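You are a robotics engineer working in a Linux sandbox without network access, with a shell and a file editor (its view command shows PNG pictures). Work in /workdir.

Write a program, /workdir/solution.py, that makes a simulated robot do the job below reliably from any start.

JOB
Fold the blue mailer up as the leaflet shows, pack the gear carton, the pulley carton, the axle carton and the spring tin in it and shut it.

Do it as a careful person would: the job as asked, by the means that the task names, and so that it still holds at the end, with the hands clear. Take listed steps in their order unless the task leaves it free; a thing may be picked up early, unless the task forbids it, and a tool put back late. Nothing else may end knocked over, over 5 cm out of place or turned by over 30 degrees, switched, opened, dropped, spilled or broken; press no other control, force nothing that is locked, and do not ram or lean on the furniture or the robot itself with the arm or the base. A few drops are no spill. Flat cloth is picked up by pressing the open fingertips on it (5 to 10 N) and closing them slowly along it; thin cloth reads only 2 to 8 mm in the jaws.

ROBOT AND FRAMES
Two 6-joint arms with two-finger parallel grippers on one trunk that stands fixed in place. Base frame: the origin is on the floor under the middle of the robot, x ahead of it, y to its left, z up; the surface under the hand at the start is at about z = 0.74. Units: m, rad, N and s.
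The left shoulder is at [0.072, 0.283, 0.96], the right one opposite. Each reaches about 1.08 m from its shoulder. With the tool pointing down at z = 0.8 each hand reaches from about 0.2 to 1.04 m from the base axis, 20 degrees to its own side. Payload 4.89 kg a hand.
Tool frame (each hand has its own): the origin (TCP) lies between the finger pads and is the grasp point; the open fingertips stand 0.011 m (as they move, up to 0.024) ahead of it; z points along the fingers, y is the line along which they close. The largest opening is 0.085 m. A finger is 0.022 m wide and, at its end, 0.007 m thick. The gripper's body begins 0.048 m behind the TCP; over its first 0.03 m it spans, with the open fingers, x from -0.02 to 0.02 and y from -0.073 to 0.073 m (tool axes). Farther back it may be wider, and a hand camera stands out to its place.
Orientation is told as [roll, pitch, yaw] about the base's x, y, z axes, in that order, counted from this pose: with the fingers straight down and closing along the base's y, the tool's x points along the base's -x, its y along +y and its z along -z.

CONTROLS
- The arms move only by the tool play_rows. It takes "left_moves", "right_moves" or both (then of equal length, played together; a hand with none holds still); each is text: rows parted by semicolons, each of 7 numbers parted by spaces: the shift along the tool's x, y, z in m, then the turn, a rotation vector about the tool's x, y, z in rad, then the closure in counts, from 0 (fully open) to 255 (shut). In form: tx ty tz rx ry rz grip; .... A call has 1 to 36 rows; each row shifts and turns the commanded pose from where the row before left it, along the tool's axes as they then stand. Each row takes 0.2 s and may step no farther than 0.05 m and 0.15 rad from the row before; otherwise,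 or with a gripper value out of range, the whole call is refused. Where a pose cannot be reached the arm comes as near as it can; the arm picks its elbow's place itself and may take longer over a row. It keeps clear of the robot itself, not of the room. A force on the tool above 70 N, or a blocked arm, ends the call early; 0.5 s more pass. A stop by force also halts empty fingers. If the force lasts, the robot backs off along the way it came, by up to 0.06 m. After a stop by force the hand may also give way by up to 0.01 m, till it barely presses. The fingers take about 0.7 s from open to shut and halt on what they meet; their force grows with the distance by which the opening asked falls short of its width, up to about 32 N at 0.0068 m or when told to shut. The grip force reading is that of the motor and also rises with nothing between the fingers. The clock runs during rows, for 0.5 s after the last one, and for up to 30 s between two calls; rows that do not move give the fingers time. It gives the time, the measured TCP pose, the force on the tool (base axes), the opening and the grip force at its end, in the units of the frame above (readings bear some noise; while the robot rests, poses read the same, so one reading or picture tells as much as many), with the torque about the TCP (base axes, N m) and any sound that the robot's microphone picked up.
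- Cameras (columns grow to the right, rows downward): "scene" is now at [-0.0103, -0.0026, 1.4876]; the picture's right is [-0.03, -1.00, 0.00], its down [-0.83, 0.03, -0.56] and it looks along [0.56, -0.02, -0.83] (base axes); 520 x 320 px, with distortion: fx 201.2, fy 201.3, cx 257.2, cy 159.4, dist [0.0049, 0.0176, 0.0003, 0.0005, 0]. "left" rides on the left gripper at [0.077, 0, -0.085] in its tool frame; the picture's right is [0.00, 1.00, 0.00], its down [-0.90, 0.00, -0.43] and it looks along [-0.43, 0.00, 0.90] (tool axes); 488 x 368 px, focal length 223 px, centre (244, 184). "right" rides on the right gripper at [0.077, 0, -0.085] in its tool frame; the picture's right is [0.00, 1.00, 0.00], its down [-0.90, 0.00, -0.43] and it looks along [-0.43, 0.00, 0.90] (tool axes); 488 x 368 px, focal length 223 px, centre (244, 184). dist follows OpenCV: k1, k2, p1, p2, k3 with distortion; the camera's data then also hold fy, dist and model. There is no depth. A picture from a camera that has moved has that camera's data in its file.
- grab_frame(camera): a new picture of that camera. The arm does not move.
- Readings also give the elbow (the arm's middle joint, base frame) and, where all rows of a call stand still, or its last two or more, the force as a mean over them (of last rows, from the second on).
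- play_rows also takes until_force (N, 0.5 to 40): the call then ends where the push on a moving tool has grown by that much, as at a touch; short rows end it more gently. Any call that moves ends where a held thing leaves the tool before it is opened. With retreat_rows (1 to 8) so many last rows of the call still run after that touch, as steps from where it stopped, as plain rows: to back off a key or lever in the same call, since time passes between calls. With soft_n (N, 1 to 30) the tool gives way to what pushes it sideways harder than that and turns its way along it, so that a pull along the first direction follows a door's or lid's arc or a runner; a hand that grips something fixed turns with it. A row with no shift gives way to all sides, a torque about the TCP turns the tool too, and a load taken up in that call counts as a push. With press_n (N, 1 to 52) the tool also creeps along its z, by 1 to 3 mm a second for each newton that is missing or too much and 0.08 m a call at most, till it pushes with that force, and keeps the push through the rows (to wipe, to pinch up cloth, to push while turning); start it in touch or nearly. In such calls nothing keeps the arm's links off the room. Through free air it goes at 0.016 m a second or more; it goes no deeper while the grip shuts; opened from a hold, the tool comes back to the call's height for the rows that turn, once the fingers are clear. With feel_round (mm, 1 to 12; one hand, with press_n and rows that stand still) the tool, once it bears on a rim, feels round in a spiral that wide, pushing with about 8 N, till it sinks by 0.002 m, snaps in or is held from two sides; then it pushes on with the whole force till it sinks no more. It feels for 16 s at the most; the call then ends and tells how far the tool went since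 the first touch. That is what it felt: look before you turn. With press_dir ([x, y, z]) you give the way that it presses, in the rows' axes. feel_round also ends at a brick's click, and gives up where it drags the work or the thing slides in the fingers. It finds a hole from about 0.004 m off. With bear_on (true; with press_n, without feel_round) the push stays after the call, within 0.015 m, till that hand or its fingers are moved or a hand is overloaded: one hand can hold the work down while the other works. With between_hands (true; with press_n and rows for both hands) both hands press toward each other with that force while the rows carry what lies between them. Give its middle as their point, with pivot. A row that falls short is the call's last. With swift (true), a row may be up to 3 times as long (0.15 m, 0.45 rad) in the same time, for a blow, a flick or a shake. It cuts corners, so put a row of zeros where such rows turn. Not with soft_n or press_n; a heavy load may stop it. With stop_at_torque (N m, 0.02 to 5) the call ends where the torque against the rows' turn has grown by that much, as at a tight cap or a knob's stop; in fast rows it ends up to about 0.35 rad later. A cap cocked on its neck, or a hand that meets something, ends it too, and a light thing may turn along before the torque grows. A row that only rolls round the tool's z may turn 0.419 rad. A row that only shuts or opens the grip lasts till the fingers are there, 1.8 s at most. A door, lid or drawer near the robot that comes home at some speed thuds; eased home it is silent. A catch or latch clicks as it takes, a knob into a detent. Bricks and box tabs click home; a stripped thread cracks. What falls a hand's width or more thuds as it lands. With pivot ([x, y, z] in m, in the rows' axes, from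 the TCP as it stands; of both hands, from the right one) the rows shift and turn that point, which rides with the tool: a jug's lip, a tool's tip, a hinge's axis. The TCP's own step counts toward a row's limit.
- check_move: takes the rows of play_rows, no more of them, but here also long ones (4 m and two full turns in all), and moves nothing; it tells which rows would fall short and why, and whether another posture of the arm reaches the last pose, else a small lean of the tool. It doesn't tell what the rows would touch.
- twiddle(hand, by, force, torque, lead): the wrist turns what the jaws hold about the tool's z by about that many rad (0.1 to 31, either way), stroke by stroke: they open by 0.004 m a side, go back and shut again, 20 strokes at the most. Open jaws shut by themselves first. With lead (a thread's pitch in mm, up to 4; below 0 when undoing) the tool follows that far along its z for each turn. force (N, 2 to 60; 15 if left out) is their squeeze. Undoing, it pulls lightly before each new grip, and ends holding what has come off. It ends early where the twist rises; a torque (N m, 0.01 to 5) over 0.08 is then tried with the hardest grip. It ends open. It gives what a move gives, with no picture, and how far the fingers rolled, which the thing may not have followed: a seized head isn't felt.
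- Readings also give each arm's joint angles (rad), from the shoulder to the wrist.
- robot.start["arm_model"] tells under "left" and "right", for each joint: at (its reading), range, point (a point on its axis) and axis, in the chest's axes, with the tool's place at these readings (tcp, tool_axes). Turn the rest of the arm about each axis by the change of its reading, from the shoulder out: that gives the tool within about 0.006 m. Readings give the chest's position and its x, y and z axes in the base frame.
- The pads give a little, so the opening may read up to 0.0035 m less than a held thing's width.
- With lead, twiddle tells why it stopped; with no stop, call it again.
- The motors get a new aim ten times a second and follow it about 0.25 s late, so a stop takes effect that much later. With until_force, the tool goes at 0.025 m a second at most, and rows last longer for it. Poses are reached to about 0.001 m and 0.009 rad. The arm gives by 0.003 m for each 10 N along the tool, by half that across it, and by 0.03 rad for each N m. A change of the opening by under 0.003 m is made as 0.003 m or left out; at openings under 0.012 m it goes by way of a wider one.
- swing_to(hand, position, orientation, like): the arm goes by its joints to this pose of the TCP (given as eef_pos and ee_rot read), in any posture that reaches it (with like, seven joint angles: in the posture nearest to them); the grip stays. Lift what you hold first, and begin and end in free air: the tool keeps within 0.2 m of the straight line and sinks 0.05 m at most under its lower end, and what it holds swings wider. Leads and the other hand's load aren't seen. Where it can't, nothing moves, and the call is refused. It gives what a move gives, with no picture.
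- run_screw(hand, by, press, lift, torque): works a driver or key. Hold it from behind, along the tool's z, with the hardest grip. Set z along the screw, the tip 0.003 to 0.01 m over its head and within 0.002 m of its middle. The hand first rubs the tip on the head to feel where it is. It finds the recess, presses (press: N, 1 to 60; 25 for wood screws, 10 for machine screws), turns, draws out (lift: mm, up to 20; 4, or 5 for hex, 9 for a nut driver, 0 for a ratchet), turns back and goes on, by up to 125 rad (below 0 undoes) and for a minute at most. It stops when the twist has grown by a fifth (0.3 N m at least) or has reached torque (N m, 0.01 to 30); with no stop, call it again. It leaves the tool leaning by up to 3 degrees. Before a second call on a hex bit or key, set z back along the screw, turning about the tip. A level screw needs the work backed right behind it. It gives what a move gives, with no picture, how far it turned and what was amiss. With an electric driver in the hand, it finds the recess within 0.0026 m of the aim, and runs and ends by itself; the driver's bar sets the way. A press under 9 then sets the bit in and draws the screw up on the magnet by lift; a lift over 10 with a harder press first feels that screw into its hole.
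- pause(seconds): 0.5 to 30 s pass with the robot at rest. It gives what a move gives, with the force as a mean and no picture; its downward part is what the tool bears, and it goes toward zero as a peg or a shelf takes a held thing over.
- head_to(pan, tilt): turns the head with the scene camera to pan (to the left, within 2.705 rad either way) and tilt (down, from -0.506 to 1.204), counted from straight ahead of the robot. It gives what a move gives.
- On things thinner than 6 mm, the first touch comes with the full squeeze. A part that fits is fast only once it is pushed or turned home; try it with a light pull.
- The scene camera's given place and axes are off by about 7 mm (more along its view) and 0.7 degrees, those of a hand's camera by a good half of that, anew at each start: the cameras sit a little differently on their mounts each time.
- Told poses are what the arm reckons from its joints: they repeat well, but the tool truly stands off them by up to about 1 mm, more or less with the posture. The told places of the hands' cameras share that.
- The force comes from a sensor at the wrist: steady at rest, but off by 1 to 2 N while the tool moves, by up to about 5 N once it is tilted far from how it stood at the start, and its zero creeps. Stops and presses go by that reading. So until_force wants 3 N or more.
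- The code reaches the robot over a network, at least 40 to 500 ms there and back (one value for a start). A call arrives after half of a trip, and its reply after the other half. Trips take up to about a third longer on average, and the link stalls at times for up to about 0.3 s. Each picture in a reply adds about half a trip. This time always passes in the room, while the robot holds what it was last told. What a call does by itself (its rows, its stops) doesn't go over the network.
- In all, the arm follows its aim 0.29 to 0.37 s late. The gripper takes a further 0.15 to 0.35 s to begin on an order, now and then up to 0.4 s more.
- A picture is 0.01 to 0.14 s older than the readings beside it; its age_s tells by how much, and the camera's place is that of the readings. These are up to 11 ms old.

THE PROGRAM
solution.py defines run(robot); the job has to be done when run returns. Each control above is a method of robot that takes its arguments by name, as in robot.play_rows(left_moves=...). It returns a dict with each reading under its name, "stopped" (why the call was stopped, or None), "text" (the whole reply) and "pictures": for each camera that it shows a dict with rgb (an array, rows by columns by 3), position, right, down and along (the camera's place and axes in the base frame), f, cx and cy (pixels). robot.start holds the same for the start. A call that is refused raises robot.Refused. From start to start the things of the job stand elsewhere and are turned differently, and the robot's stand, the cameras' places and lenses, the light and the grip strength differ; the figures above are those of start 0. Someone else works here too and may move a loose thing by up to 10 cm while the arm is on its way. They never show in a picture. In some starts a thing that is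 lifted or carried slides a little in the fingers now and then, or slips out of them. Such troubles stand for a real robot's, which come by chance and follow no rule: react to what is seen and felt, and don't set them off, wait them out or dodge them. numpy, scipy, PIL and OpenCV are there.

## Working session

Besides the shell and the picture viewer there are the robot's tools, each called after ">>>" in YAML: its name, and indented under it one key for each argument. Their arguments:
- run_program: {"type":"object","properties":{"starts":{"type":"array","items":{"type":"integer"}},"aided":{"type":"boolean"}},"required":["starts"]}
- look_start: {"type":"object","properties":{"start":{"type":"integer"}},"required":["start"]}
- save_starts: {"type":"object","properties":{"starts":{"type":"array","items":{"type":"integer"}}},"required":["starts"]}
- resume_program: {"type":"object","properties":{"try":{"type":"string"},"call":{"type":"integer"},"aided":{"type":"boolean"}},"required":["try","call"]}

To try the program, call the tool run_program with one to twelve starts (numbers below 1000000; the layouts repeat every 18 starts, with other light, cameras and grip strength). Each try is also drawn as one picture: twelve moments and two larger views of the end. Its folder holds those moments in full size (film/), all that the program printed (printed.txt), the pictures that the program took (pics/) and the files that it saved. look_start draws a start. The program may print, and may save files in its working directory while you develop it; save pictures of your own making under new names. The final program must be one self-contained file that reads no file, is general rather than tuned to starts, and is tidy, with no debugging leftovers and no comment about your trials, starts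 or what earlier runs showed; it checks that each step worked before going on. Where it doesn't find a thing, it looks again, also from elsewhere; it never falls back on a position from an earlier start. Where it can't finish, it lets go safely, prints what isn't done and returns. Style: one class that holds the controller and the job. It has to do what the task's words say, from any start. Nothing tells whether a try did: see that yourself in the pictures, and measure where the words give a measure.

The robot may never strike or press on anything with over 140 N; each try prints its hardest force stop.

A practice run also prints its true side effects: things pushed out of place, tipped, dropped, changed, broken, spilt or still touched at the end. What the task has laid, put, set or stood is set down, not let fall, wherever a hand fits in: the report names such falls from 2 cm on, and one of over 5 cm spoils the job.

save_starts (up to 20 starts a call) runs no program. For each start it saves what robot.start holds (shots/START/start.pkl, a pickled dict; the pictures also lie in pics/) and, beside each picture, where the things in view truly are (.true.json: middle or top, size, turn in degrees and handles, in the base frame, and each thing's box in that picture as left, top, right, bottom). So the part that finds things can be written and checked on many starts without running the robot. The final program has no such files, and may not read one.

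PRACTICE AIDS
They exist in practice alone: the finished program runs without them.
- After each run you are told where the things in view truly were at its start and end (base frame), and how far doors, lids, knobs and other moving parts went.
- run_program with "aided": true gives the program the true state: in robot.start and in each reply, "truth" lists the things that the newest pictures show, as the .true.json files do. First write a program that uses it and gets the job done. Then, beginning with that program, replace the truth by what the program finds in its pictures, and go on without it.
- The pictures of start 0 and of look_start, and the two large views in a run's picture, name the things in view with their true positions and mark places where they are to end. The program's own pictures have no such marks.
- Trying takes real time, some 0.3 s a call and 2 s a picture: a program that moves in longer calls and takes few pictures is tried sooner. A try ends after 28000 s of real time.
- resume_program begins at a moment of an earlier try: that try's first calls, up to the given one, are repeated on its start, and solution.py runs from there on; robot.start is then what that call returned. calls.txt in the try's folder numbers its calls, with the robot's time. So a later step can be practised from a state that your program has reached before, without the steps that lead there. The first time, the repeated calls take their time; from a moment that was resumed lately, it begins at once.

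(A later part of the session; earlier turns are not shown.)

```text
truly, parts that move: blue mailer back wall turns from 90 (shut) to 0 (open) degrees: -0 at the start, -1.6 to 152.5 on the way, 90.7 at the end; blue mailer right back ear turns from 90 (shut) to 0 (open) degrees: 0 at the start, -19.3 to 148 on the way, 89.5 at the end; blue mailer lid turns from 90 (shut) to 0 (open) degrees: -0 at the start, -55.8 to 91.5 on the way, 91.5 at the end; blue mailer right lid wing turns from 90 (shut) to 0 (open) degrees: 0 at the start, -0.7 to 156.4 on the way, 93.1 at the end; blue mailer right outer wall turns from 90 (shut) to 0 (open) degrees: 0 at the start, 0 to 90.4 on the way, 89.6 at the end; blue mailer tuck flap turns from 90 (shut) to 0 (open) degrees: -0 at the start, -2.4 to 100.2 on the way, 88.1 at the end; blue mailer right wall top turns from 90 (shut) to 0 (open) degrees: 0 at the start, 0 to 99.6 on the way, 93.3 at the end; blue mailer right inner wall turns from 90 (shut) to 0 (open) degrees: 0 at the start, 0 to 109.1 on the way, 86 at the end
The mailer is folded, packed and shut.

start 147: the program ran to its end; ended at 1308 s after 644 calls; force stops 0; side effects: none; picture: runs/052_start147/film.png
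truly, at the start (base frame, m): blue mailer middle [0.668, -0.099, 0.741], turned 22.0 degrees; gear carton middle [0.365, -0.037, 0.749], turned -176.0 degrees; blue mailer inside top [0.666, -0.096, 0.743], turned 22.0 degrees; pulley carton middle [0.336, 0.098, 0.749], turned 85.0 degrees; axle carton middle [0.393, 0.141, 0.748], turned -47.0 degrees; spring tin middle [0.476, 0.205, 0.749], turned -178.0 degrees; blue mailer tuck flap middle [0.564, 0.153, 0.741], turned to -0.0 degrees (shut 90.0, open 0.0); blue mailer right lid wing middle [0.709, 0.118, 0.741], turned to 0.0 degrees (shut 90.0, open 0.0); blue mailer lid middle [0.598, 0.071, 0.741], turned to -0.0 degrees (shut 90.0, open 0.0); blue mailer left front ear middle [0.58, -0.234, 0.741], turned to -0.0 degrees (shut 90.0, open 0.0); blue mailer left outer wall middle [0.538, -0.152, 0.741], turned to 0.0 degrees (shut 90.0, open 0.0); blue mailer left lid wing middle [0.486, 0.027, 0.741], turned to 0.0 degrees (shut 90.0, open 0.0); blue mailer left wall top middle [0.506, -0.165, 0.741], turned to 0.0 degrees (shut 90.0, open 0.0); blue mailer left inner wall middle [0.474, -0.178, 0.741], turned to 0.0 degrees (shut 90.0, open 0.0); leaflet middle [0.899, 0.163, 0.873], turned -45.0 degrees; blue mailer front wall middle [0.703, -0.185, 0.741], turned to 0.0 degrees (shut 90.0, open 0.0)
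truly, at the end (base frame, m): blue mailer left wall top middle [0.528, -0.055, 0.804], turned to 93.6 degrees (shut 90.0, open 0.0); blue mailer right wall top middle [0.643, -0.232, 0.804], turned to 93.3 degrees (shut 90.0, open 0.0); blue mailer left outer wall middle [0.526, -0.053, 0.773], turned to 89.6 degrees (shut 90.0, open 0.0); blue mailer left lid wing middle [0.534, -0.063, 0.779], turned to 93.7 degrees (shut 90.0, open 0.0); blue mailer right lid wing middle [0.638, -0.223, 0.779], turned to 93.1 degrees (shut 90.0, open 0.0); blue mailer right outer wall middle [0.645, -0.234, 0.773], turned to 89.6 degrees (shut 90.0, open 0.0); blue mailer left inner wall middle [0.53, -0.059, 0.773], turned to 85.8 degrees (shut 90.0, open 0.0); blue mailer right inner wall middle [0.641, -0.228, 0.773], turned to 86.0 degrees (shut 90.0, open 0.0); blue mailer lid middle [0.586, -0.143, 0.802], turned to 91.5 degrees (shut 90.0, open 0.0); blue mailer front wall middle [0.534, -0.177, 0.773], turned to 89.5 degrees (shut 90.0, open 0.0); blue mailer back wall middle [0.637, -0.11, 0.773], turned to 90.7 degrees (shut 90.0, open 0.0); steel yoke ring middle [0.866, -0.371, 0.756], turned 135.0 degrees; brown bearing bridge middle [0.979, -0.315, 0.744], turned -45.0 degrees; motor foot middle [0.983, -0.488, 0.786], turned -45.0 degrees
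truly, parts that move: blue mailer tuck flap turns from 90 (shut) to 0 (open) degrees: -0 at the start, -0 to 99.1 on the way, 88.1 at the end; blue mailer right lid wing turns from 90 (shut) to 0 (open) degrees: 0 at the start, -0.3 to 156.4 on the way, 93.1 at the end; blue mailer lid turns from 90 (shut) to 0 (open) degrees: -0 at the start, -55.2 to 91.5 on the way, 91.5 at the end; blue mailer left front ear turns from 90 (shut) to 0 (open) degrees: -0 at the start, -50.4 to 149.7 on the way, 89.5 at the end; blue mailer left outer wall turns from 90 (shut) to 0 (open) degrees: 0 at the start, -1.5 to 90.4 on the way, 89.6 at the end; blue mailer left lid wing turns from 90 (shut) to 0 (open) degrees: 0 at the start, -0.6 to 157.2 on the way, 93.7 at the end; blue mailer left wall top turns from 90 (shut) to 0 (open) degrees: 0 at the start, -1.5 to 99.1 on the way, 93.6 at the end; blue mailer left inner wall turns from 90 (shut) to 0 (open) degrees: 0 at the start, 0 to 99 on the way, 85.8 at the end
Mishap in packing the spring tin: the jaws did not close on the spring tin.
The mailer is folded, packed and shut.

start 148: the program ran to its end; ended at 967 s after 547 calls; force stops 0; side effects: none; picture: runs/052_start148/film.png
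truly, at the start (base frame, m): blue mailer middle [0.383, -0.185, 0.741], turned -63.0 degrees; gear carton middle [0.322, 0.159, 0.749], turned -94.0 degrees; blue mailer inside top [0.387, -0.184, 0.743], turned -63.0 degrees; pulley carton middle [0.609, 0.124, 0.749], turned -175.0 degrees; axle carton middle [0.485, 0.128, 0.748], turned 151.0 degrees; spring tin middle [0.258, 0.065, 0.749], turned -174.0 degrees; leaflet middle [0.799, -0.14, 0.873], turned -91.0 degrees; blue mailer right lid wing middle [0.603, -0.208, 0.741], turned to 0.0 degrees (shut 90.0, open 0.0); blue mailer right back ear middle [0.525, -0.262, 0.741], turned to 0.0 degrees (shut 90.0, open 0.0); blue mailer right inner wall middle [0.478, -0.372, 0.741], turned to 0.0 degrees (shut 90.0, open 0.0); blue mailer right wall top middle [0.463, -0.341, 0.741], turned to 0.0 degrees (shut 90.0, open 0.0); blue mailer left lid wing middle [0.494, 0.006, 0.741], turned to 0.0 degrees (shut 90.0, open 0.0); blue mailer tuck flap middle [0.626, -0.062, 0.741], turned to -0.0 degrees (shut 90.0, open 0.0); blue mailer lid middle [0.547, -0.102, 0.741], turned to -0.0 degrees (shut 90.0, open 0.0); blue mailer right outer wall middle [0.447, -0.31, 0.741], turned to 0.0 degrees (shut 90.0, open 0.0); blue mailer back wall middle [0.466, -0.143, 0.741], turned to -0.0 degrees (shut 90.0, open 0.0)
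truly, at the end (base frame, m): blue mailer left wall top middle [0.432, -0.041, 0.804], turned to 92.2 degrees (shut 90.0, open 0.0); blue mailer right wall top middle [0.461, -0.25, 0.804], turned to 93.4 degrees (shut 90.0, open 0.0); blue mailer left lid wing middle [0.434, -0.051, 0.779], turned to 93.8 degrees (shut 90.0, open 0.0); blue mailer left outer wall middle [0.432, -0.038, 0.773], turned to 89.6 degrees (shut 90.0, open 0.0); blue mailer right lid wing middle [0.46, -0.24, 0.779], turned to 92.5 degrees (shut 90.0, open 0.0); blue mailer right outer wall middle [0.461, -0.253, 0.773], turned to 89.6 degrees (shut 90.0, open 0.0); blue mailer left inner wall middle [0.433, -0.045, 0.773], turned to 87.2 degrees (shut 90.0, open 0.0); blue mailer right inner wall middle [0.46, -0.246, 0.773], turned to 85.9 degrees (shut 90.0, open 0.0); blue mailer lid middle [0.447, -0.145, 0.802], turned to 91.5 degrees (shut 90.0, open 0.0); blue mailer front wall middle [0.385, -0.154, 0.773], turned to 89.5 degrees (shut 90.0, open 0.0); steel yoke ring middle [0.4, -0.525, 0.756], turned 90.0 degrees; blue mailer back wall middle [0.507, -0.137, 0.773], turned to 90.7 degrees (shut 90.0, open 0.0); red magnet middle [0.295, -0.514, 0.759], turned -90.0 degrees; brown bearing bridge middle [0.52, -0.565, 0.744], turned -90.0 degrees; blue magnet middle [0.295, -0.589, 0.759], turned -90.0 degrees; motor foot middle [0.4, -0.69, 0.786], turned -90.0 degrees
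truly, parts that move: blue mailer right lid wing turns from 90 (shut) to 0 (open) degrees: 0 at the start, -0.5 to 155.7 on the way, 92.5 at the end; blue mailer right back ear turns from 90 (shut) to 0 (open) degrees: 0 at the start, -15 to 151.8 on the way, 89.5 at the end; blue mailer right inner wall turns from 90 (shut) to 0 (open) degrees: 0 at the start, -0.1 to 108.8 on the way, 85.9 at the end; blue mailer right wall top turns from 90 (shut) to 0 (open) degrees: 0 at the start, 0 to 99.1 on the way, 93.4 at the end; blue mailer left lid wing turns from 90 (shut) to 0 (open) degrees: 0 at the start, -0.6 to 157.5 on the way, 93.8 at the end; blue mailer tuck flap turns from 90 (shut) to 0 (open) degrees: -0 at the start, -0 to 102.8 on the way, 88.1 at the end; blue mailer lid turns from 90 (shut) to 0 (open) degrees: -0 at the start, -55.6 to 91.5 on the way, 91.5 at the end; blue mailer right outer wall turns from 90 (shut) to 0 (open) degrees: 0 at the start, 0 to 90.4 on the way, 89.6 at the end
The mailer is folded, packed and shut.

start 149: the program ran to its end; ended at 1584 s after 811 calls; force stops 0; side effects: none; picture: runs/052_start149/film.png
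truly, at the start (base frame, m): blue mailer middle [0.713, -0.103, 0.741], turned -53.0 degrees; gear carton middle [0.57, 0.165, 0.749], turned 113.0 degrees; blue mailer inside top [0.716, -0.1, 0.743], turned -53.0 degrees; pulley carton middle [0.464, 0.001, 0.749], turned 100.0 degrees; axle carton middle [0.633, 0.22, 0.748], turned 148.0 degrees; spring tin middle [0.525, 0.096, 0.749], turned -137.0 degrees; blue mailer front wall middle [0.639, -0.158, 0.741], turned to 0.0 degrees (shut 90.0, open 0.0); blue mailer right front ear middle [0.719, -0.263, 0.741], turned to -0.0 degrees (shut 90.0, open 0.0); blue mailer left front ear middle [0.56, -0.052, 0.741], turned to -0.0 degrees (shut 90.0, open 0.0); blue mailer right outer wall middle [0.797, -0.214, 0.741], turned to 0.0 degrees (shut 90.0, open 0.0); blue mailer right wall top middle [0.818, -0.242, 0.741], turned to 0.0 degrees (shut 90.0, open 0.0); blue mailer right inner wall middle [0.839, -0.269, 0.741], turned to 0.0 degrees (shut 90.0, open 0.0); blue mailer left outer wall middle [0.628, 0.009, 0.741], turned to 0.0 degrees (shut 90.0, open 0.0); blue mailer back wall middle [0.787, -0.046, 0.741], turned to -0.0 degrees (shut 90.0, open 0.0); blue mailer left wall top middle [0.607, 0.037, 0.741], turned to 0.0 degrees (shut 90.0, open 0.0); blue mailer left inner wall middle [0.587, 0.064, 0.741], turned to 0.0 degrees (shut 90.0, open 0.0)
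truly, at the end (base frame, m): blue mailer right wall top middle [0.506, -0.074, 0.804], turned to 92.4 degrees (shut 90.0, open 0.0); blue mailer left wall top middle [0.585, 0.12, 0.804], turned to 91.0 degrees (shut 90.0, open 0.0); blue mailer right lid wing middle [0.51, -0.066, 0.779], turned to 92.3 degrees (shut 90.0, open 0.0); blue mailer right outer wall middle [0.504, -0.077, 0.773], turned to 89.6 degrees (shut 90.0, open 0.0); blue mailer left lid wing middle [0.583, 0.112, 0.779], turned to 91.7 degrees (shut 90.0, open 0.0); blue mailer left outer wall middle [0.587, 0.123, 0.773], turned to 89.6 degrees (shut 90.0, open 0.0); blue mailer right inner wall middle [0.507, -0.071, 0.773], turned to 86.9 degrees (shut 90.0, open 0.0); blue mailer left inner wall middle [0.584, 0.117, 0.773], turned to 88.3 degrees (shut 90.0, open 0.0); blue mailer lid middle [0.546, 0.023, 0.802], turned to 91.5 degrees (shut 90.0, open 0.0); blue mailer front wall middle [0.488, 0.046, 0.773], turned to 89.4 degrees (shut 90.0, open 0.0); blue mailer back wall middle [0.602, 0.0, 0.773], turned to 90.6 degrees (shut 90.0, open 0.0)
truly, parts that move: blue mailer front wall turns from 90 (shut) to 0 (open) degrees: 0 at the start, 0 to 153.1 on the way, 89.4 at the end; blue mailer right front ear turns from 90 (shut) to 0 (open) degrees: -0 at the start, -46.6 to 151.7 on the way, 89.5 at the end; blue mailer left front ear turns from 90 (shut) to 0 (open) degrees: -0 at the start, -46.6 to 150.3 on the way, 89.5 at the end; blue mailer right outer wall turns from 90 (shut) to 0 (open) degrees: 0 at the start, 0 to 90.4 on the way, 89.6 at the end; blue mailer right wall top turns from 90 (shut) to 0 (open) degrees: 0 at the start, 0 to 99 on the way, 92.4 at the end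; blue mailer right inner wall turns from 90 (shut) to 0 (open) degrees: 0 at the start, -0.1 to 109.3 on the way, 86.9 at the end; blue mailer left outer wall turns from 90 (shut) to 0 (open) degrees: 0 at the start, -3.8 to 90.4 on the way, 89.6 at the end; blue mailer back wall turns from 90 (shut) to 0 (open) degrees: -0 at the start, -1.5 to 150.6 on the way, 90.6 at the end
Mishap in lifting the back wall: the jaws did not close on the pulley carton.
The mailer is folded, packed and shut.

start 150: the program ran to its end; ended at 1354 s after 730 calls; force stops 0; side effects: none; picture: runs/052_start150/film.png
truly, at the start (base frame, m): blue mailer middle [0.597, -0.092, 0.741], turned -38.0 degrees; gear carton middle [0.358, 0.093, 0.749], turned -126.0 degrees; blue mailer inside top [0.6, -0.089, 0.743], turned -38.0 degrees; pulley carton middle [0.321, 0.189, 0.749], turned 115.0 degrees; axle carton middle [0.438, 0.172, 0.748], turned -32.0 degrees; spring tin middle [0.53, 0.19, 0.749], turned 15.0 degrees; blue mailer front wall middle [0.541, -0.165, 0.741], turned to 0.0 degrees (shut 90.0, open 0.0); blue mailer left front ear middle [0.437, -0.084, 0.741], turned to -0.0 degrees (shut 90.0, open 0.0); blue mailer right front ear middle [0.646, -0.245, 0.741], turned to -0.0 degrees (shut 90.0, open 0.0); blue mailer left outer wall middle [0.486, -0.007, 0.741], turned to 0.0 degrees (shut 90.0, open 0.0); blue mailer right outer wall middle [0.708, -0.177, 0.741], turned to 0.0 degrees (shut 90.0, open 0.0); blue mailer back wall middle [0.654, -0.018, 0.741], turned to -0.0 degrees (shut 90.0, open 0.0); blue mailer left wall top middle [0.459, 0.015, 0.741], turned to 0.0 degrees (shut 90.0, open 0.0); blue mailer right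 wall top middle [0.736, -0.199, 0.741], turned to 0.0 degrees (shut 90.0, open 0.0); blue mailer left lid wing middle [0.615, 0.128, 0.741], turned to 0.0 degrees (shut 90.0, open 0.0); blue mailer left inner wall middle [0.432, 0.036, 0.741], turned to 0.0 degrees (shut 90.0, open 0.0)
truly, at the end (base frame, m): blue mailer right wall top middle [0.643, -0.221, 0.804], turned to 92.6 degrees (shut 90.0, open 0.0); blue mailer left wall top middle [0.502, -0.065, 0.804], turned to 92.4 degrees (shut 90.0, open 0.0); blue mailer right lid wing middle [0.637, -0.214, 0.779], turned to 92.6 degrees (shut 90.0, open 0.0); blue mailer right outer wall middle [0.645, -0.223, 0.773], turned to 89.6 degrees (shut 90.0, open 0.0); blue mailer left lid wing middle [0.508, -0.071, 0.779], turned to 92.3 degrees (shut 90.0, open 0.0); blue mailer left outer wall middle [0.5, -0.062, 0.773], turned to 89.6 degrees (shut 90.0, open 0.0); blue mailer right inner wall middle [0.64, -0.218, 0.773], turned to 86.7 degrees (shut 90.0, open 0.0); blue mailer left inner wall middle [0.504, -0.068, 0.773], turned to 86.9 degrees (shut 90.0, open 0.0); blue mailer lid middle [0.573, -0.142, 0.802], turned to 91.2 degrees (shut 90.0, open 0.0); red magnet middle [0.784, -0.367, 0.759], turned -45.0 degrees; blue mailer front wall middle [0.526, -0.184, 0.773], turned to 89.3 degrees (shut 90.0, open 0.0); blue mailer back wall middle [0.618, -0.102, 0.773], turned to 91.0 degrees (shut 90.0, open 0.0); blue magnet middle [0.837, -0.42, 0.759], turned -45.0 degrees; steel yoke ring middle [0.866, -0.301, 0.756], turned 135.0 degrees; brown bearing bridge middle [0.979, -0.244, 0.744], turned -45.0 degrees; motor foot middle [0.983, -0.417, 0.786], turned -45.0 degrees
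truly, parts that move: blue mailer front wall turns from 90 (shut) to 0 (open) degrees: 0 at the start, 0 to 153.1 on the way, 89.3 at the end; blue mailer left front ear turns from 90 (shut) to 0 (open) degrees: -0 at the start, -46.6 to 150.5 on the way, 89.5 at the end; blue mailer right front ear turns from 90 (shut) to 0 (open) degrees: -0 at the start, -46.6 to 151.6 on the way, 89.5 at the end; blue mailer left outer wall turns from 90 (shut) to 0 (open) degrees: 0 at the start, -1.6 to 90.4 on the way, 89.6 at the end; blue mailer right outer wall turns from 90 (shut) to 0 (open) degrees: 0 at the start, 0 to 90.3 on the way, 89.6 at the end; blue mailer back wall turns from 90 (shut) to 0 (open) degrees: -0 at the start, -1.7 to 150.9 on the way, 91 at the end; blue mailer left wall top turns from 90 (shut) to 0 (open) degrees: 0 at the start, -1.5 to 99 on the way, 92.4 at the end; blue mailer right wall top turns from 90 (shut) to 0 (open) degrees: 0 at the start, 0 to 98.7 on the way, 92.6 at the end
Mishap in shutting the lid: the lid did not go home.
Mishap in shutting the lid: the lid did not go home.
Mishap in shutting the lid: the lid did not go home.
Mishap in shutting the lid: the lid did not go home.
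Mishap in shutting the lid: the lid did not go home.
The mailer is folded, packed and shut.

start 151: the program ran to its end; ended at 1071 s after 554 calls; force stops 0; side effects: none; picture: runs/052_start151/film.png
truly, at the start (base frame, m): blue mailer middle [0.441, -0.196, 0.741], turned -86.0 degrees; gear carton middle [0.317, 0.055, 0.749], turned -71.0 degrees; blue mailer inside top [0.445, -0.196, 0.743], turned -86.0 degrees; pulley carton middle [0.58, 0.05, 0.749], turned -77.0 degrees; axle carton middle [0.583, 0.148, 0.748], turned 13.0 degrees; spring tin middle [0.661, 0.052, 0.749], turned -34.0 degrees; door lever middle [0.972, 0.362, 1.021], turned to -0.0 degrees (shut 0.0, open 40.0); blue mailer right back ear middle [0.541, -0.322, 0.741], turned to 0.0 degrees (shut 90.0, open 0.0); blue mailer right lid wing middle [0.634, -0.303, 0.741], turned to 0.0 degrees (shut 90.0, open 0.0); blue mailer right wall top middle [0.453, -0.371, 0.741], turned to 0.0 degrees (shut 90.0, open 0.0); blue mailer right inner wall middle [0.455, -0.405, 0.741], turned to 0.0 degrees (shut 90.0, open 0.0); blue mailer right outer wall middle [0.451, -0.336, 0.741], turned to 0.0 degrees (shut 90.0, open 0.0); blue mailer lid middle [0.625, -0.183, 0.741], turned to -0.0 degrees (shut 90.0, open 0.0); blue mailer back wall middle [0.534, -0.19, 0.741], turned to -0.0 degrees (shut 90.0, open 0.0); leaflet middle [0.849, -0.205, 0.873], turned -90.0 degrees; blue mailer tuck flap middle [0.712, -0.177, 0.741], turned to -0.0 degrees (shut 90.0, open 0.0)
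truly, at the end (base frame, m): blue mailer left wall top middle [0.452, -0.054, 0.804], turned to 92.1 degrees (shut 90.0, open 0.0); blue mailer right wall top middle [0.464, -0.264, 0.804], turned to 93.5 degrees (shut 90.0, open 0.0); blue mailer left lid wing middle [0.453, -0.063, 0.779], turned to 93.0 degrees (shut 90.0, open 0.0); blue mailer left outer wall middle [0.451, -0.05, 0.773], turned to 89.6 degrees (shut 90.0, open 0.0); blue mailer right outer wall middle [0.464, -0.267, 0.773], turned to 89.6 degrees (shut 90.0, open 0.0); blue mailer right lid wing middle [0.464, -0.254, 0.779], turned to 93.3 degrees (shut 90.0, open 0.0); blue mailer left inner wall middle [0.452, -0.058, 0.773], turned to 87.2 degrees (shut 90.0, open 0.0); blue mailer right inner wall middle [0.464, -0.26, 0.773], turned to 85.9 degrees (shut 90.0, open 0.0); blue mailer lid middle [0.458, -0.159, 0.802], turned to 91.5 degrees (shut 90.0, open 0.0); blue mailer front wall middle [0.396, -0.162, 0.773], turned to 89.5 degrees (shut 90.0, open 0.0); blue mailer back wall middle [0.519, -0.155, 0.773], turned to 90.7 degrees (shut 90.0, open 0.0); red magnet middle [0.345, -0.564, 0.759], turned -90.0 degrees; steel yoke ring middle [0.45, -0.575, 0.756], turned 90.0 degrees; blue magnet middle [0.345, -0.639, 0.759], turned -90.0 degrees; brown bearing bridge middle [0.57, -0.615, 0.744], turned -90.0 degrees
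truly, parts that move: door lever turns from 0 (shut) to 40 (open) degrees: -0 at the start, -0 to -0 on the way, -0 at the end; blue mailer right back ear turns from 90 (shut) to 0 (open) degrees: 0 at the start, -17.5 to 151.1 on the way, 89.5 at the end; blue mailer right lid wing turns from 90 (shut) to 0 (open) degrees: 0 at the start, -0.3 to 156.6 on the way, 93.3 at the end; blue mailer right wall top turns from 90 (shut) to 0 (open) degrees: 0 at the start, 0 to 99.5 on the way, 93.5 at the end; blue mailer right inner wall turns from 90 (shut) to 0 (open) degrees: 0 at the start, 0 to 109.2 on the way, 85.9 at the end; blue mailer right outer wall turns from 90 (shut) to 0 (open) degrees: 0 at the start, 0 to 90.4 on the way, 89.6 at the end; blue mailer lid turns from 90 (shut) to 0 (open) degrees: -0 at the start, -54.1 to 91.5 on the way, 91.5 at the end; blue mailer back wall turns from 90 (shut) to 0 (open) degrees: -0 at the start, -1.6 to 151 on the way, 90.7 at the end
The mailer is folded, packed and shut.

start 152: the program ran to its end; ended at 1225 s after 580 calls; force stops 0; side effects: none; picture: runs/052_start152/film.png
truly, at the start (base frame, m): blue mailer middle [0.39, -0.137, 0.741], turned -113.0 degrees; gear carton middle [0.251, 0.169, 0.749], turned 71.0 degrees; blue mailer inside top [0.394, -0.138, 0.743], turned -113.0 degrees; pulley carton middle [0.673, 0.102, 0.749], turned 31.0 degrees; axle carton middle [0.564, 0.102, 0.748], turned 127.0 degrees; spring tin middle [0.372, 0.161, 0.749], turned -112.0 degrees; blue mailer tuck flap middle [0.641, -0.243, 0.741], turned to -0.0 degrees (shut 90.0, open 0.0); blue mailer lid middle [0.56, -0.209, 0.741], turned to -0.0 degrees (shut 90.0, open 0.0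); leaflet middle [0.792, -0.183, 0.873], turned -90.0 degrees; blue mailer right lid wing middle [0.514, -0.32, 0.741], turned to 0.0 degrees (shut 90.0, open 0.0); blue mailer back wall middle [0.476, -0.173, 0.741], turned to -0.0 degrees (shut 90.0, open 0.0); blue mailer left lid wing middle [0.608, -0.098, 0.741], turned to 0.0 degrees (shut 90.0, open 0.0); blue mailer right back ear middle [0.423, -0.294, 0.741], turned to 0.0 degrees (shut 90.0, open 0.0); blue mailer left back ear middle [0.526, -0.05, 0.741], turned to 0.0 degrees (shut 90.0, open 0.0); blue mailer left inner wall middle [0.472, 0.056, 0.741], turned to 0.0 degrees (shut 90.0, open 0.0); blue mailer right outer wall middle [0.335, -0.265, 0.741], turned to 0.0 degrees (shut 90.0, open 0.0)
truly, at the end (base frame, m): blue mailer right wall top middle [0.458, -0.266, 0.804], turned to 93.5 degrees (shut 90.0, open 0.0); blue mailer left wall top middle [0.454, -0.055, 0.804], turned to 92.2 degrees (shut 90.0, open 0.0); blue mailer right lid wing middle [0.459, -0.256, 0.779], turned to 92.6 degrees (shut 90.0, open 0.0); blue mailer right outer wall middle [0.458, -0.269, 0.773], turned to 89.6 degrees (shut 90.0, open 0.0); blue mailer left lid wing middle [0.455, -0.065, 0.779], turned to 92.9 degrees (shut 90.0, open 0.0); blue mailer left outer wall middle [0.454, -0.052, 0.773], turned to 89.6 degrees (shut 90.0, open 0.0); blue mailer right inner wall middle [0.458, -0.262, 0.773], turned to 85.8 degrees (shut 90.0, open 0.0); blue mailer left inner wall middle [0.454, -0.059, 0.773], turned to 87.1 degrees (shut 90.0, open 0.0); blue mailer lid middle [0.457, -0.16, 0.802], turned to 91.5 degrees (shut 90.0, open 0.0); blue mailer front wall middle [0.394, -0.162, 0.773], turned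 to 89.3 degrees (shut 90.0, open 0.0); steel yoke ring middle [0.4, -0.525, 0.756], turned 90.0 degrees; red magnet middle [0.295, -0.514, 0.759], turned -90.0 degrees; blue mailer back wall middle [0.517, -0.159, 0.773], turned to 90.7 degrees (shut 90.0, open 0.0); blue magnet middle [0.295, -0.589, 0.759], turned -90.0 degrees; brown bearing bridge middle [0.52, -0.565, 0.744], turned -90.0 degrees; motor foot middle [0.4, -0.69, 0.786], turned -90.0 degrees
truly, parts that move: blue mailer tuck flap turns from 90 (shut) to 0 (open) degrees: -0 at the start, -0 to 101.3 on the way, 88.1 at the end; blue mailer lid turns from 90 (shut) to 0 (open) degrees: -0 at the start, -54.1 to 91.5 on the way, 91.5 at the end; blue mailer right lid wing turns from 90 (shut) to 0 (open) degrees: 0 at the start, -0.3 to 155.6 on the way, 92.6 at the end; blue mailer back wall turns from 90 (shut) to 0 (open) degrees: -0 at the start, -1.5 to 153.1 on the way, 90.7 at the end; blue mailer left lid wing turns from 90 (shut) to 0 (open) degrees: 0 at the start, -0.7 to 156 on the way, 92.9 at the end; blue mailer right back ear turns from 90 (shut) to 0 (open) degrees: 0 at the start, -21.3 to 152.1 on the way, 89.5 at the end; blue mailer left back ear turns from 90 (shut) to 0 (open) degrees: 0 at the start, -47.1 to 152.1 on the way, 89.6 at the end; blue mailer left inner wall turns from 90 (shut) to 0 (open) degrees: 0 at the start, 0 to 108.8 on the way, 87.1 at the end
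Mishap in packing the gear carton: a finger came down on something beside the gear carton.
The mailer is folded, packed and shut.

start 153: the program ran to its end; ended at 1419 s after 719 calls; force stops 0; side effects: none; picture: runs/052_start153/film.png
truly, at the start (base frame, m): blue mailer middle [0.582, -0.135, 0.741], turned -65.0 degrees; gear carton middle [0.333, 0.046, 0.749], turned -19.0 degrees; blue mailer inside top [0.585, -0.133, 0.743], turned -65.0 degrees; pulley carton middle [0.377, 0.149, 0.749], turned -41.0 degrees; axle carton middle [0.468, 0.167, 0.748], turned -50.0 degrees; spring tin middle [0.54, 0.229, 0.749], turned 123.0 degrees; blue mailer right outer wall middle [0.641, -0.261, 0.741], turned to 0.0 degrees (shut 90.0, open 0.0); blue mailer right wall top middle [0.656, -0.293, 0.741], turned to 0.0 degrees (shut 90.0, open 0.0); blue mailer right front ear middle [0.555, -0.293, 0.741], turned to -0.0 degrees (shut 90.0, open 0.0); blue mailer right inner wall middle [0.671, -0.324, 0.741], turned to 0.0 degrees (shut 90.0, open 0.0); blue mailer right back ear middle [0.721, -0.215, 0.741], turned to 0.0 degrees (shut 90.0, open 0.0); door lever middle [0.609, 0.695, 1.021], turned to -0.0 degrees (shut 0.0, open 40.0); blue mailer front wall middle [0.498, -0.174, 0.741], turned to 0.0 degrees (shut 90.0, open 0.0); blue mailer back wall middle [0.666, -0.095, 0.741], turned to -0.0 degrees (shut 90.0, open 0.0); blue mailer right lid wing middle [0.801, -0.164, 0.741], turned to 0.0 degrees (shut 90.0, open 0.0); red magnet middle [0.82, -0.402, 0.759], turned -45.0 degrees
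truly, at the end (base frame, m): blue mailer middle [0.58, -0.134, 0.741], turned -59.0 degrees; gear carton middle [0.333, 0.046, 0.749], turned -19.0 degrees; blue mailer inside top [0.583, -0.131, 0.743], turned -59.0 degrees; pulley carton middle [0.377, 0.149, 0.749], turned -41.0 degrees; axle carton middle [0.468, 0.167, 0.748], turned -50.0 degrees; spring tin middle [0.54, 0.229, 0.749], turned 123.0 degrees; blue mailer right lid wing middle [0.701, -0.202, 0.865], turned to -0.2 degrees (shut 90.0, open 0.0); blue mailer tuck flap middle [0.648, -0.093, 0.951], turned to -0.0 degrees (shut 90.0, open 0.0); blue mailer lid middle [0.639, -0.098, 0.864], turned to -6.3 degrees (shut 90.0, open 0.0); blue mailer left lid wing middle [0.578, 0.005, 0.865], turned to 0.1 degrees (shut 90.0, open 0.0); blue mailer right inner wall middle [0.665, -0.277, 0.808], turned to 4.5 degrees (shut 90.0, open 0.0); blue mailer left wall top middle [0.526, -0.043, 0.804], turned to 92.4 degrees (shut 90.0, open 0.0); blue mailer right back ear middle [0.664, -0.208, 0.772], turned to 86.5 degrees (shut 90.0, open 0.0); blue mailer right front ear middle [0.605, -0.242, 0.772], turned to 87.5 degrees (shut 90.0, open 0.0); blue mailer left inner wall middle [0.528, -0.046, 0.773], turned to 86.9 degrees (shut 90.0, open 0.0); blue mailer right wall top middle [0.664, -0.275, 0.774], turned to 56.1 degrees (shut 90.0, open 0.0)
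truly, parts that move: blue mailer right outer wall turns from 90 (shut) to 0 (open) degrees: 0 at the start, 0 to 70 on the way, 27 at the end; blue mailer right wall top turns from 90 (shut) to 0 (open) degrees: 0 at the start, 0 to 113.8 on the way, 56.1 at the end; blue mailer right front ear turns from 90 (shut) to 0 (open) degrees: -0 at the start, -52.7 to 150.3 on the way, 87.5 at the end; blue mailer right inner wall turns from 90 (shut) to 0 (open) degrees: 0 at the start, -0.1 to 14.5 on the way, 4.5 at the end; blue mailer right back ear turns from 90 (shut) to 0 (open) degrees: 0 at the start, -17.5 to 149.9 on the way, 86.5 at the end; door lever turns from 0 (shut) to 40 (open) degrees: -0 at the start, -0 to -0 on the way, -0 at the end; blue mailer front wall turns from 90 (shut) to 0 (open) degrees: 0 at the start, 0 to 154.8 on the way, 90.3 at the end; blue mailer back wall turns from 90 (shut) to 0 (open) degrees: -0 at the start, -1.6 to 151.4 on the way, 89.6 at the end
Mishap in rolling the right wall: the right inner wall jams.
Mishap in rolling the right wall: the tabs of the right wall did not click home.
Mishap in rolling the right wall: the tabs of the right wall did not click home.
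Mishap in rolling the right wall: the tabs of the right wall did not click home.
Mishap in rolling the right wall: the tabs of the right wall did not click home.
Mishap in rolling the right wall: the tabs of the right wall did not click home.
Mishap in rolling the right wall: the tabs of the right wall did not click home.
Mishap in rolling the right wall: the tabs of the right wall did not click home.
Giving up: rolling the right wall did not work
Not done: rolling the right wall, folding the right wing, folding the left wing, creasing the tuck flap, packing the gear carton, packing the pulley carton, packing the axle carton, packing the spring tin, checking the contents, shutting the lid

start 154: the program ran to its end; ended at 982 s after 558 calls; force stops 0; side effects: none; picture: runs/052_start154/film.png
truly, at the start (base frame, m): blue mailer middle [0.585, -0.127, 0.741], turned -53.0 degrees; gear carton middle [0.314, -0.01, 0.749], turned 73.0 degrees; blue mailer inside top [0.589, -0.124, 0.743], turned -53.0 degrees; pulley carton middle [0.357, 0.105, 0.749], turned -82.0 degrees; axle carton middle [0.559, 0.129, 0.748], turned -146.0 degrees; spring tin middle [0.44, 0.225, 0.749], turned -146.0 degrees; blue mailer right front ear middle [0.593, -0.288, 0.741], turned to -0.0 degrees (shut 90.0, open 0.0); blue mailer right outer wall middle [0.671, -0.238, 0.741], turned to 0.0 degrees (shut 90.0, open 0.0); blue mailer front wall middle [0.512, -0.183, 0.741], turned to 0.0 degrees (shut 90.0, open 0.0); blue mailer right wall top middle [0.692, -0.266, 0.741], turned to 0.0 degrees (shut 90.0, open 0.0); blue mailer right inner wall middle [0.713, -0.293, 0.741], turned to 0.0 degrees (shut 90.0, open 0.0); blue mailer right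 back ear middle [0.739, -0.176, 0.741], turned to 0.0 degrees (shut 90.0, open 0.0); blue mailer back wall middle [0.659, -0.07, 0.741], turned to -0.0 degrees (shut 90.0, open 0.0); door lever middle [0.573, 0.66, 1.021], turned to -0.0 degrees (shut 0.0, open 40.0); blue mailer left front ear middle [0.432, -0.077, 0.741], turned to -0.0 degrees (shut 90.0, open 0.0); blue mailer left outer wall middle [0.5, -0.016, 0.741], turned to 0.0 degrees (shut 90.0, open 0.0)
truly, at the end (base frame, m): blue mailer left wall top middle [0.51, -0.046, 0.804], turned to 92.5 degrees (shut 90.0, open 0.0); blue mailer right wall top middle [0.624, -0.223, 0.804], turned to 93.4 degrees (shut 90.0, open 0.0); blue mailer left lid wing middle [0.515, -0.053, 0.779], turned to 91.8 degrees (shut 90.0, open 0.0); blue mailer right lid wing middle [0.62, -0.214, 0.779], turned to 92.5 degrees (shut 90.0, open 0.0); blue mailer left outer wall middle [0.508, -0.043, 0.773], turned to 89.6 degrees (shut 90.0, open 0.0); blue mailer right outer wall middle [0.626, -0.225, 0.773], turned to 89.6 degrees (shut 90.0, open 0.0); blue mailer left inner wall middle [0.512, -0.049, 0.773], turned to 86.9 degrees (shut 90.0, open 0.0); blue mailer right inner wall middle [0.622, -0.219, 0.773], turned to 85.9 degrees (shut 90.0, open 0.0); blue mailer lid middle [0.568, -0.134, 0.802], turned to 91.5 degrees (shut 90.0, open 0.0); blue mailer front wall middle [0.515, -0.168, 0.773], turned to 89.6 degrees (shut 90.0, open 0.0); blue mailer back wall middle [0.618, -0.101, 0.773], turned to 90.7 degrees (shut 90.0, open 0.0); red magnet middle [0.784, -0.438, 0.759], turned -45.0 degrees; steel yoke ring middle [0.866, -0.371, 0.756], turned 135.0 degrees; brown bearing bridge middle [0.979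, -0.315, 0.744], turned -45.0 degrees
truly, parts that move: blue mailer right front ear turns from 90 (shut) to 0 (open) degrees: -0 at the start, -49.8 to 150.6 on the way, 89.5 at the end; blue mailer right outer wall turns from 90 (shut) to 0 (open) degrees: 0 at the start, 0 to 90.4 on the way, 89.6 at the end; blue mailer front wall turns from 90 (shut) to 0 (open) degrees: 0 at the start, 0 to 154 on the way, 89.6 at the end; blue mailer right wall top turns from 90 (shut) to 0 (open) degrees: 0 at the start, 0 to 99.1 on the way, 93.4 at the end; blue mailer right inner wall turns from 90 (shut) to 0 (open) degrees: 0 at the start, 0 to 109.4 on the way, 85.9 at the end; blue mailer right back ear turns from 90 (shut) to 0 (open) degrees: 0 at the start, -16.3 to 150.1 on the way, 89.5 at the end; blue mailer back wall turns from 90 (shut) to 0 (open) degrees: -0 at the start, -1.7 to 150.4 on the way, 90.7 at the end; door lever turns from 0 (shut) to 40 (open) degrees: -0 at the start, -0 to -0 on the way, -0 at the end
The mailer is folded, packed and shut.

start 155: the program ran to its end; ended at 1398 s after 636 calls; force stops 0; side effects: none; picture: runs/052_start155/film.png
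truly, at the start (base frame, m): blue mailer middle [0.632, -0.073, 0.741], turned -40.0 degrees; gear carton middle [0.374, 0.087, 0.749], turned -47.0 degrees; blue mailer inside top [0.634, -0.07, 0.743], turned -40.0 degrees; pulley carton middle [0.473, 0.188, 0.749], turned 21.0 degrees; axle carton middle [0.578, 0.215, 0.748], turned 90.0 degrees; spring tin middle [0.63, 0.304, 0.749], turned -99.0 degrees; blue mailer left lid wing middle [0.658, 0.146, 0.741], turned to 0.0 degrees (shut 90.0, open 0.0); blue mailer front wall middle [0.572, -0.145, 0.741], turned to 0.0 degrees (shut 90.0, open 0.0); blue mailer left front ear middle [0.471, -0.059, 0.741], turned to -0.0 degrees (shut 90.0, open 0.0); blue mailer left outer wall middle [0.524, 0.016, 0.741], turned to 0.0 degrees (shut 90.0, open 0.0); blue mailer left back ear middle [0.589, 0.082, 0.741], turned to 0.0 degrees (shut 90.0, open 0.0); blue mailer left wall top middle [0.497, 0.039, 0.741], turned to 0.0 degrees (shut 90.0, open 0.0); blue mailer back wall middle [0.691, -0.002, 0.741], turned to -0.0 degrees (shut 90.0, open 0.0); blue mailer left inner wall middle [0.471, 0.061, 0.741], turned to 0.0 degrees (shut 90.0, open 0.0); blue mailer right front ear middle [0.674, -0.229, 0.741], turned to -0.0 degrees (shut 90.0, open 0.0); blue mailer right outer wall middle [0.739, -0.163, 0.741], turned to 0.0 degrees (shut 90.0, open 0.0)
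truly, at the end (base frame, m): blue mailer right wall top middle [0.588, -0.04, 0.804], turned to 93.1 degrees (shut 90.0, open 0.0); blue mailer left wall top middle [0.583, 0.17, 0.804], turned to 92.4 degrees (shut 90.0, open 0.0); blue mailer right lid wing middle [0.588, -0.03, 0.779], turned to 93.8 degrees (shut 90.0, open 0.0); blue mailer right outer wall middle [0.588, -0.043, 0.773], turned to 89.6 degrees (shut 90.0, open 0.0); blue mailer left lid wing middle [0.583, 0.162, 0.779], turned to 90.8 degrees (shut 90.0, open 0.0); blue mailer left outer wall middle [0.583, 0.174, 0.773], turned to 89.6 degrees (shut 90.0, open 0.0); blue mailer right inner wall middle [0.588, -0.036, 0.773], turned to 86.2 degrees (shut 90.0, open 0.0); blue mailer left inner wall middle [0.583, 0.166, 0.773], turned to 87.0 degrees (shut 90.0, open 0.0); blue mailer lid middle [0.586, 0.065, 0.802], turned to 91.4 degrees (shut 90.0, open 0.0); blue mailer front wall middle [0.523, 0.064, 0.773], turned to 89.3 degrees (shut 90.0, open 0.0); blue mailer back wall middle [0.646, 0.067, 0.773], turned to 90.8 degrees (shut 90.0, open 0.0); red magnet middle [0.82, -0.332, 0.759], turned -45.0 degrees; leaflet middle [0.932, 0.269, 0.873], turned -44.0 degrees
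truly, parts that move: blue mailer left lid wing turns from 90 (shut) to 0 (open) degrees: 0 at the start, -0.7 to 153.9 on the way, 90.8 at the end; blue mailer front wall turns from 90 (shut) to 0 (open) degrees: 0 at the start, 0 to 154.4 on the way, 89.3 at the end; blue mailer left front ear turns from 90 (shut) to 0 (open) degrees: -0 at the start, -51 to 150.3 on the way, 89.5 at the end; blue mailer left outer wall turns from 90 (shut) to 0 (open) degrees: 0 at the start, -2.7 to 90.4 on the way, 89.6 at the end; blue mailer left back ear turns from 90 (shut) to 0 (open) degrees: 0 at the start, -41.2 to 149.9 on the way, 89.6 at the end; blue mailer left wall top turns from 90 (shut) to 0 (open) degrees: 0 at the start, -1.6 to 99.2 on the way, 92.4 at the end; blue mailer back wall turns from 90 (shut) to 0 (open) degrees: -0 at the start, -1.5 to 151.4 on the way, 90.8 at the end; blue mailer left inner wall turns from 90 (shut) to 0 (open) degrees: 0 at the start, 0 to 109.2 on the way, 87 at the end
Mishap in packing the axle carton: the axle carton slipped out of the jaws.
The mailer is folded, packed and shut.
```

```bash
cd /workdir
ls runs/052_start153/film; ls runs/052_start153/pics | grep png | tr '\n' ' ' | cut -c1-2500; echo; sed -n '225,345p' runs/052_start153/calls.txt | awk '{printf "%s:%s:%s ", $1,$2,substr($4,1,2)}'
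```

```text
00_0s.png
01_155s.png
02_439s.png
03_663s.png
04_786s.png
05_893s.png
06_1060s.png
07_1171s.png
08_1222s.png
09_1308s.png
10_1337s.png
11_1419s.png
000_left.png 000_right.png 000_scene.png 005_scene.png 006_left.png 007_right.png 009_left.png 012_left.png 014_left.png 017_left.png 021_right.png 023_right.png 026_right.png 029_right.png 036_scene.png 037_left.png 038_right.png 042_scene.png 043_left.png 044_right.png 049_scene.png 050_left.png 051_right.png 073_scene.png 074_left.png 075_right.png 079_scene.png 080_left.png 081_right.png 090_scene.png 091_left.png 092_right.png 101_scene.png 102_left.png 103_right.png 109_scene.png 110_left.png 111_right.png 115_scene.png 116_left.png 117_right.png 136_scene.png 137_left.png 138_right.png 142_scene.png 143_left.png 144_right.png 155_scene.png 156_left.png 157_right.png 161_scene.png 162_left.png 163_right.png 167_scene.png 168_left.png 169_right.png 178_scene.png 179_left.png 180_right.png 189_scene.png 190_left.png 191_right.png 195_scene.png 196_left.png 197_right.png 200_scene.png 201_left.png 202_right.png 207_scene.png 208_left.png 209_right.png 217_scene.png 218_left.png 219_right.png 225_scene.png 226_left.png 227_right.png 231_scene.png 232_left.png 233_right.png 236_scene.png 237_left.png 238_right.png 243_scene.png 244_left.png 245_right.png 252_scene.png 253_left.png 254_right.png 260_scene.png 261_left.png 262_right.png 300_scene.png 301_left.png 302_right.png 306_scene.png 307_left.png 308_right.png 311_scene.png 312_left.png 313_right.png 318_scene.png 319_left.png 320_right.png 344_scene.png 345_left.png 346_right.png 349_scene.png 350_left.png 351_right.png 352_scene.png 353_left.png 354_right.png 357_scene.png 358_left.png 359_right.png 364_scene.png 365_left.png 366_right.png 403_scene.png 404_left.png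 405_right.png 408_scene.png 409_left.png 410_right.png 411_scene.png 412_left.png 413_right.png 416_scene.png 417_left.png 418_right.png 423_scene.png 424_left.png 425_right.png 461_scene.png 462_left.png 463_right.png 466_scene.png 467_left.png 468_right.png 469_scene.png 470_left.png 471_right.png 474_scene.png 475_left.png 476_right.png 481_scene.png 482_left.png 483_right.png 519_scene.png 520_left.png 521_right.png 524_scene.png 525_left.png 526_right.png 527_scene.png 528_left.png 529_right.png 532_scene.png 533_left.png 534_right.png 539_scene.png 540_left.png 541_right.png 577_scene.png 578_left.png 579_right.png 582_scene.png 583_left.png 584_right.png 585_scene.png 586_left.png 587_right.png 590_scene.png 591_left.png 592_right.png 597_scene.png 598_left.png 599_right.png 635_scene.png 636_left.png 637_right.png 640_scene.png 

225:470.2:gr 226:470.5:gr 227:474.3:pl 228:479.8:pl 229:486.5:pa 230:489.5:pl 231:491.8:pl 232:492.0:gr 233:492.3:gr 234:492.6:gr 235:495.7:pl 236:497.0:pl 237:503.6:pl 238:505.0:pl 239:505.9:pl 240:506.8:pl 241:509.4:pl 242:516.0:pa 243:519.0:pl 244:525.1:pl 245:533.1:pl 246:535.0:pl 247:537.0:pl 248:538.9:pl 249:540.9:pl 250:542.6:pl 251:544.7:pl 252:546.7:pl 253:548.9:pl 254:550.9:pl 255:554.0:pl 256:555.9:pl 257:558.1:pl 258:560.1:pl 259:562.0:pl 260:564.8:pl 261:566.9:pl 262:568.3:pl 263:570.6:pl 264:572.6:pl 265:575.5:pl 266:576.7:pl 267:577.7:pl 268:580.0:pl 269:580.2:gr 270:580.5:gr 271:580.7:gr 272:583.7:pl 273:585.2:pl 274:587.2:pl 275:587.4:gr 276:587.6:gr 277:587.9:gr 278:589.1:pl 279:590.1:pl 280:590.2:gr 281:590.5:gr 282:590.8:gr 283:592.9:pl 284:594.5:pl 285:597.8:pl 286:599.4:pl 287:599.5:gr 288:599.8:gr 289:600.0:gr 290:602.7:pl 291:604.1:pl 292:611.0:pl 293:612.3:pl 294:613.3:pl 295:614.2:pl 296:616.8:pl 297:623.5:pa 298:626.4:pl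 299:633.4:pl 300:641.4:pl 301:643.3:pl 302:645.2:pl 303:647.8:pl 304:650.3:pl 305:652.2:pl 306:653.6:pl 307:655.6:pl 308:657.1:pl 309:659.0:pl 310:660.0:pl 311:662.3:pl 312:662.5:gr 313:662.8:gr 314:663.0:gr 315:667.7:pl 316:670.4:pl 317:670.6:gr 318:670.9:gr 319:671.1:gr 320:672.9:gr 321:673.1:gr 322:673.4:gr 323:677.0:pl 324:680.1:pl 325:680.3:gr 326:680.5:gr 327:680.8:gr 328:683.0:pl 329:684.5:pl 330:687.1:pl 331:688.6:pl 332:688.8:gr 333:689.0:gr 334:689.3:gr 335:692.2:pl 336:694.2:pl 337:699.4:pl 338:707.3:pl 339:709.2:pl 340:711.2:pl 341:713.1:pl 342:715.1:pl 343:717.0:pl 344:719.0:pl 345:721.4:pl 
```

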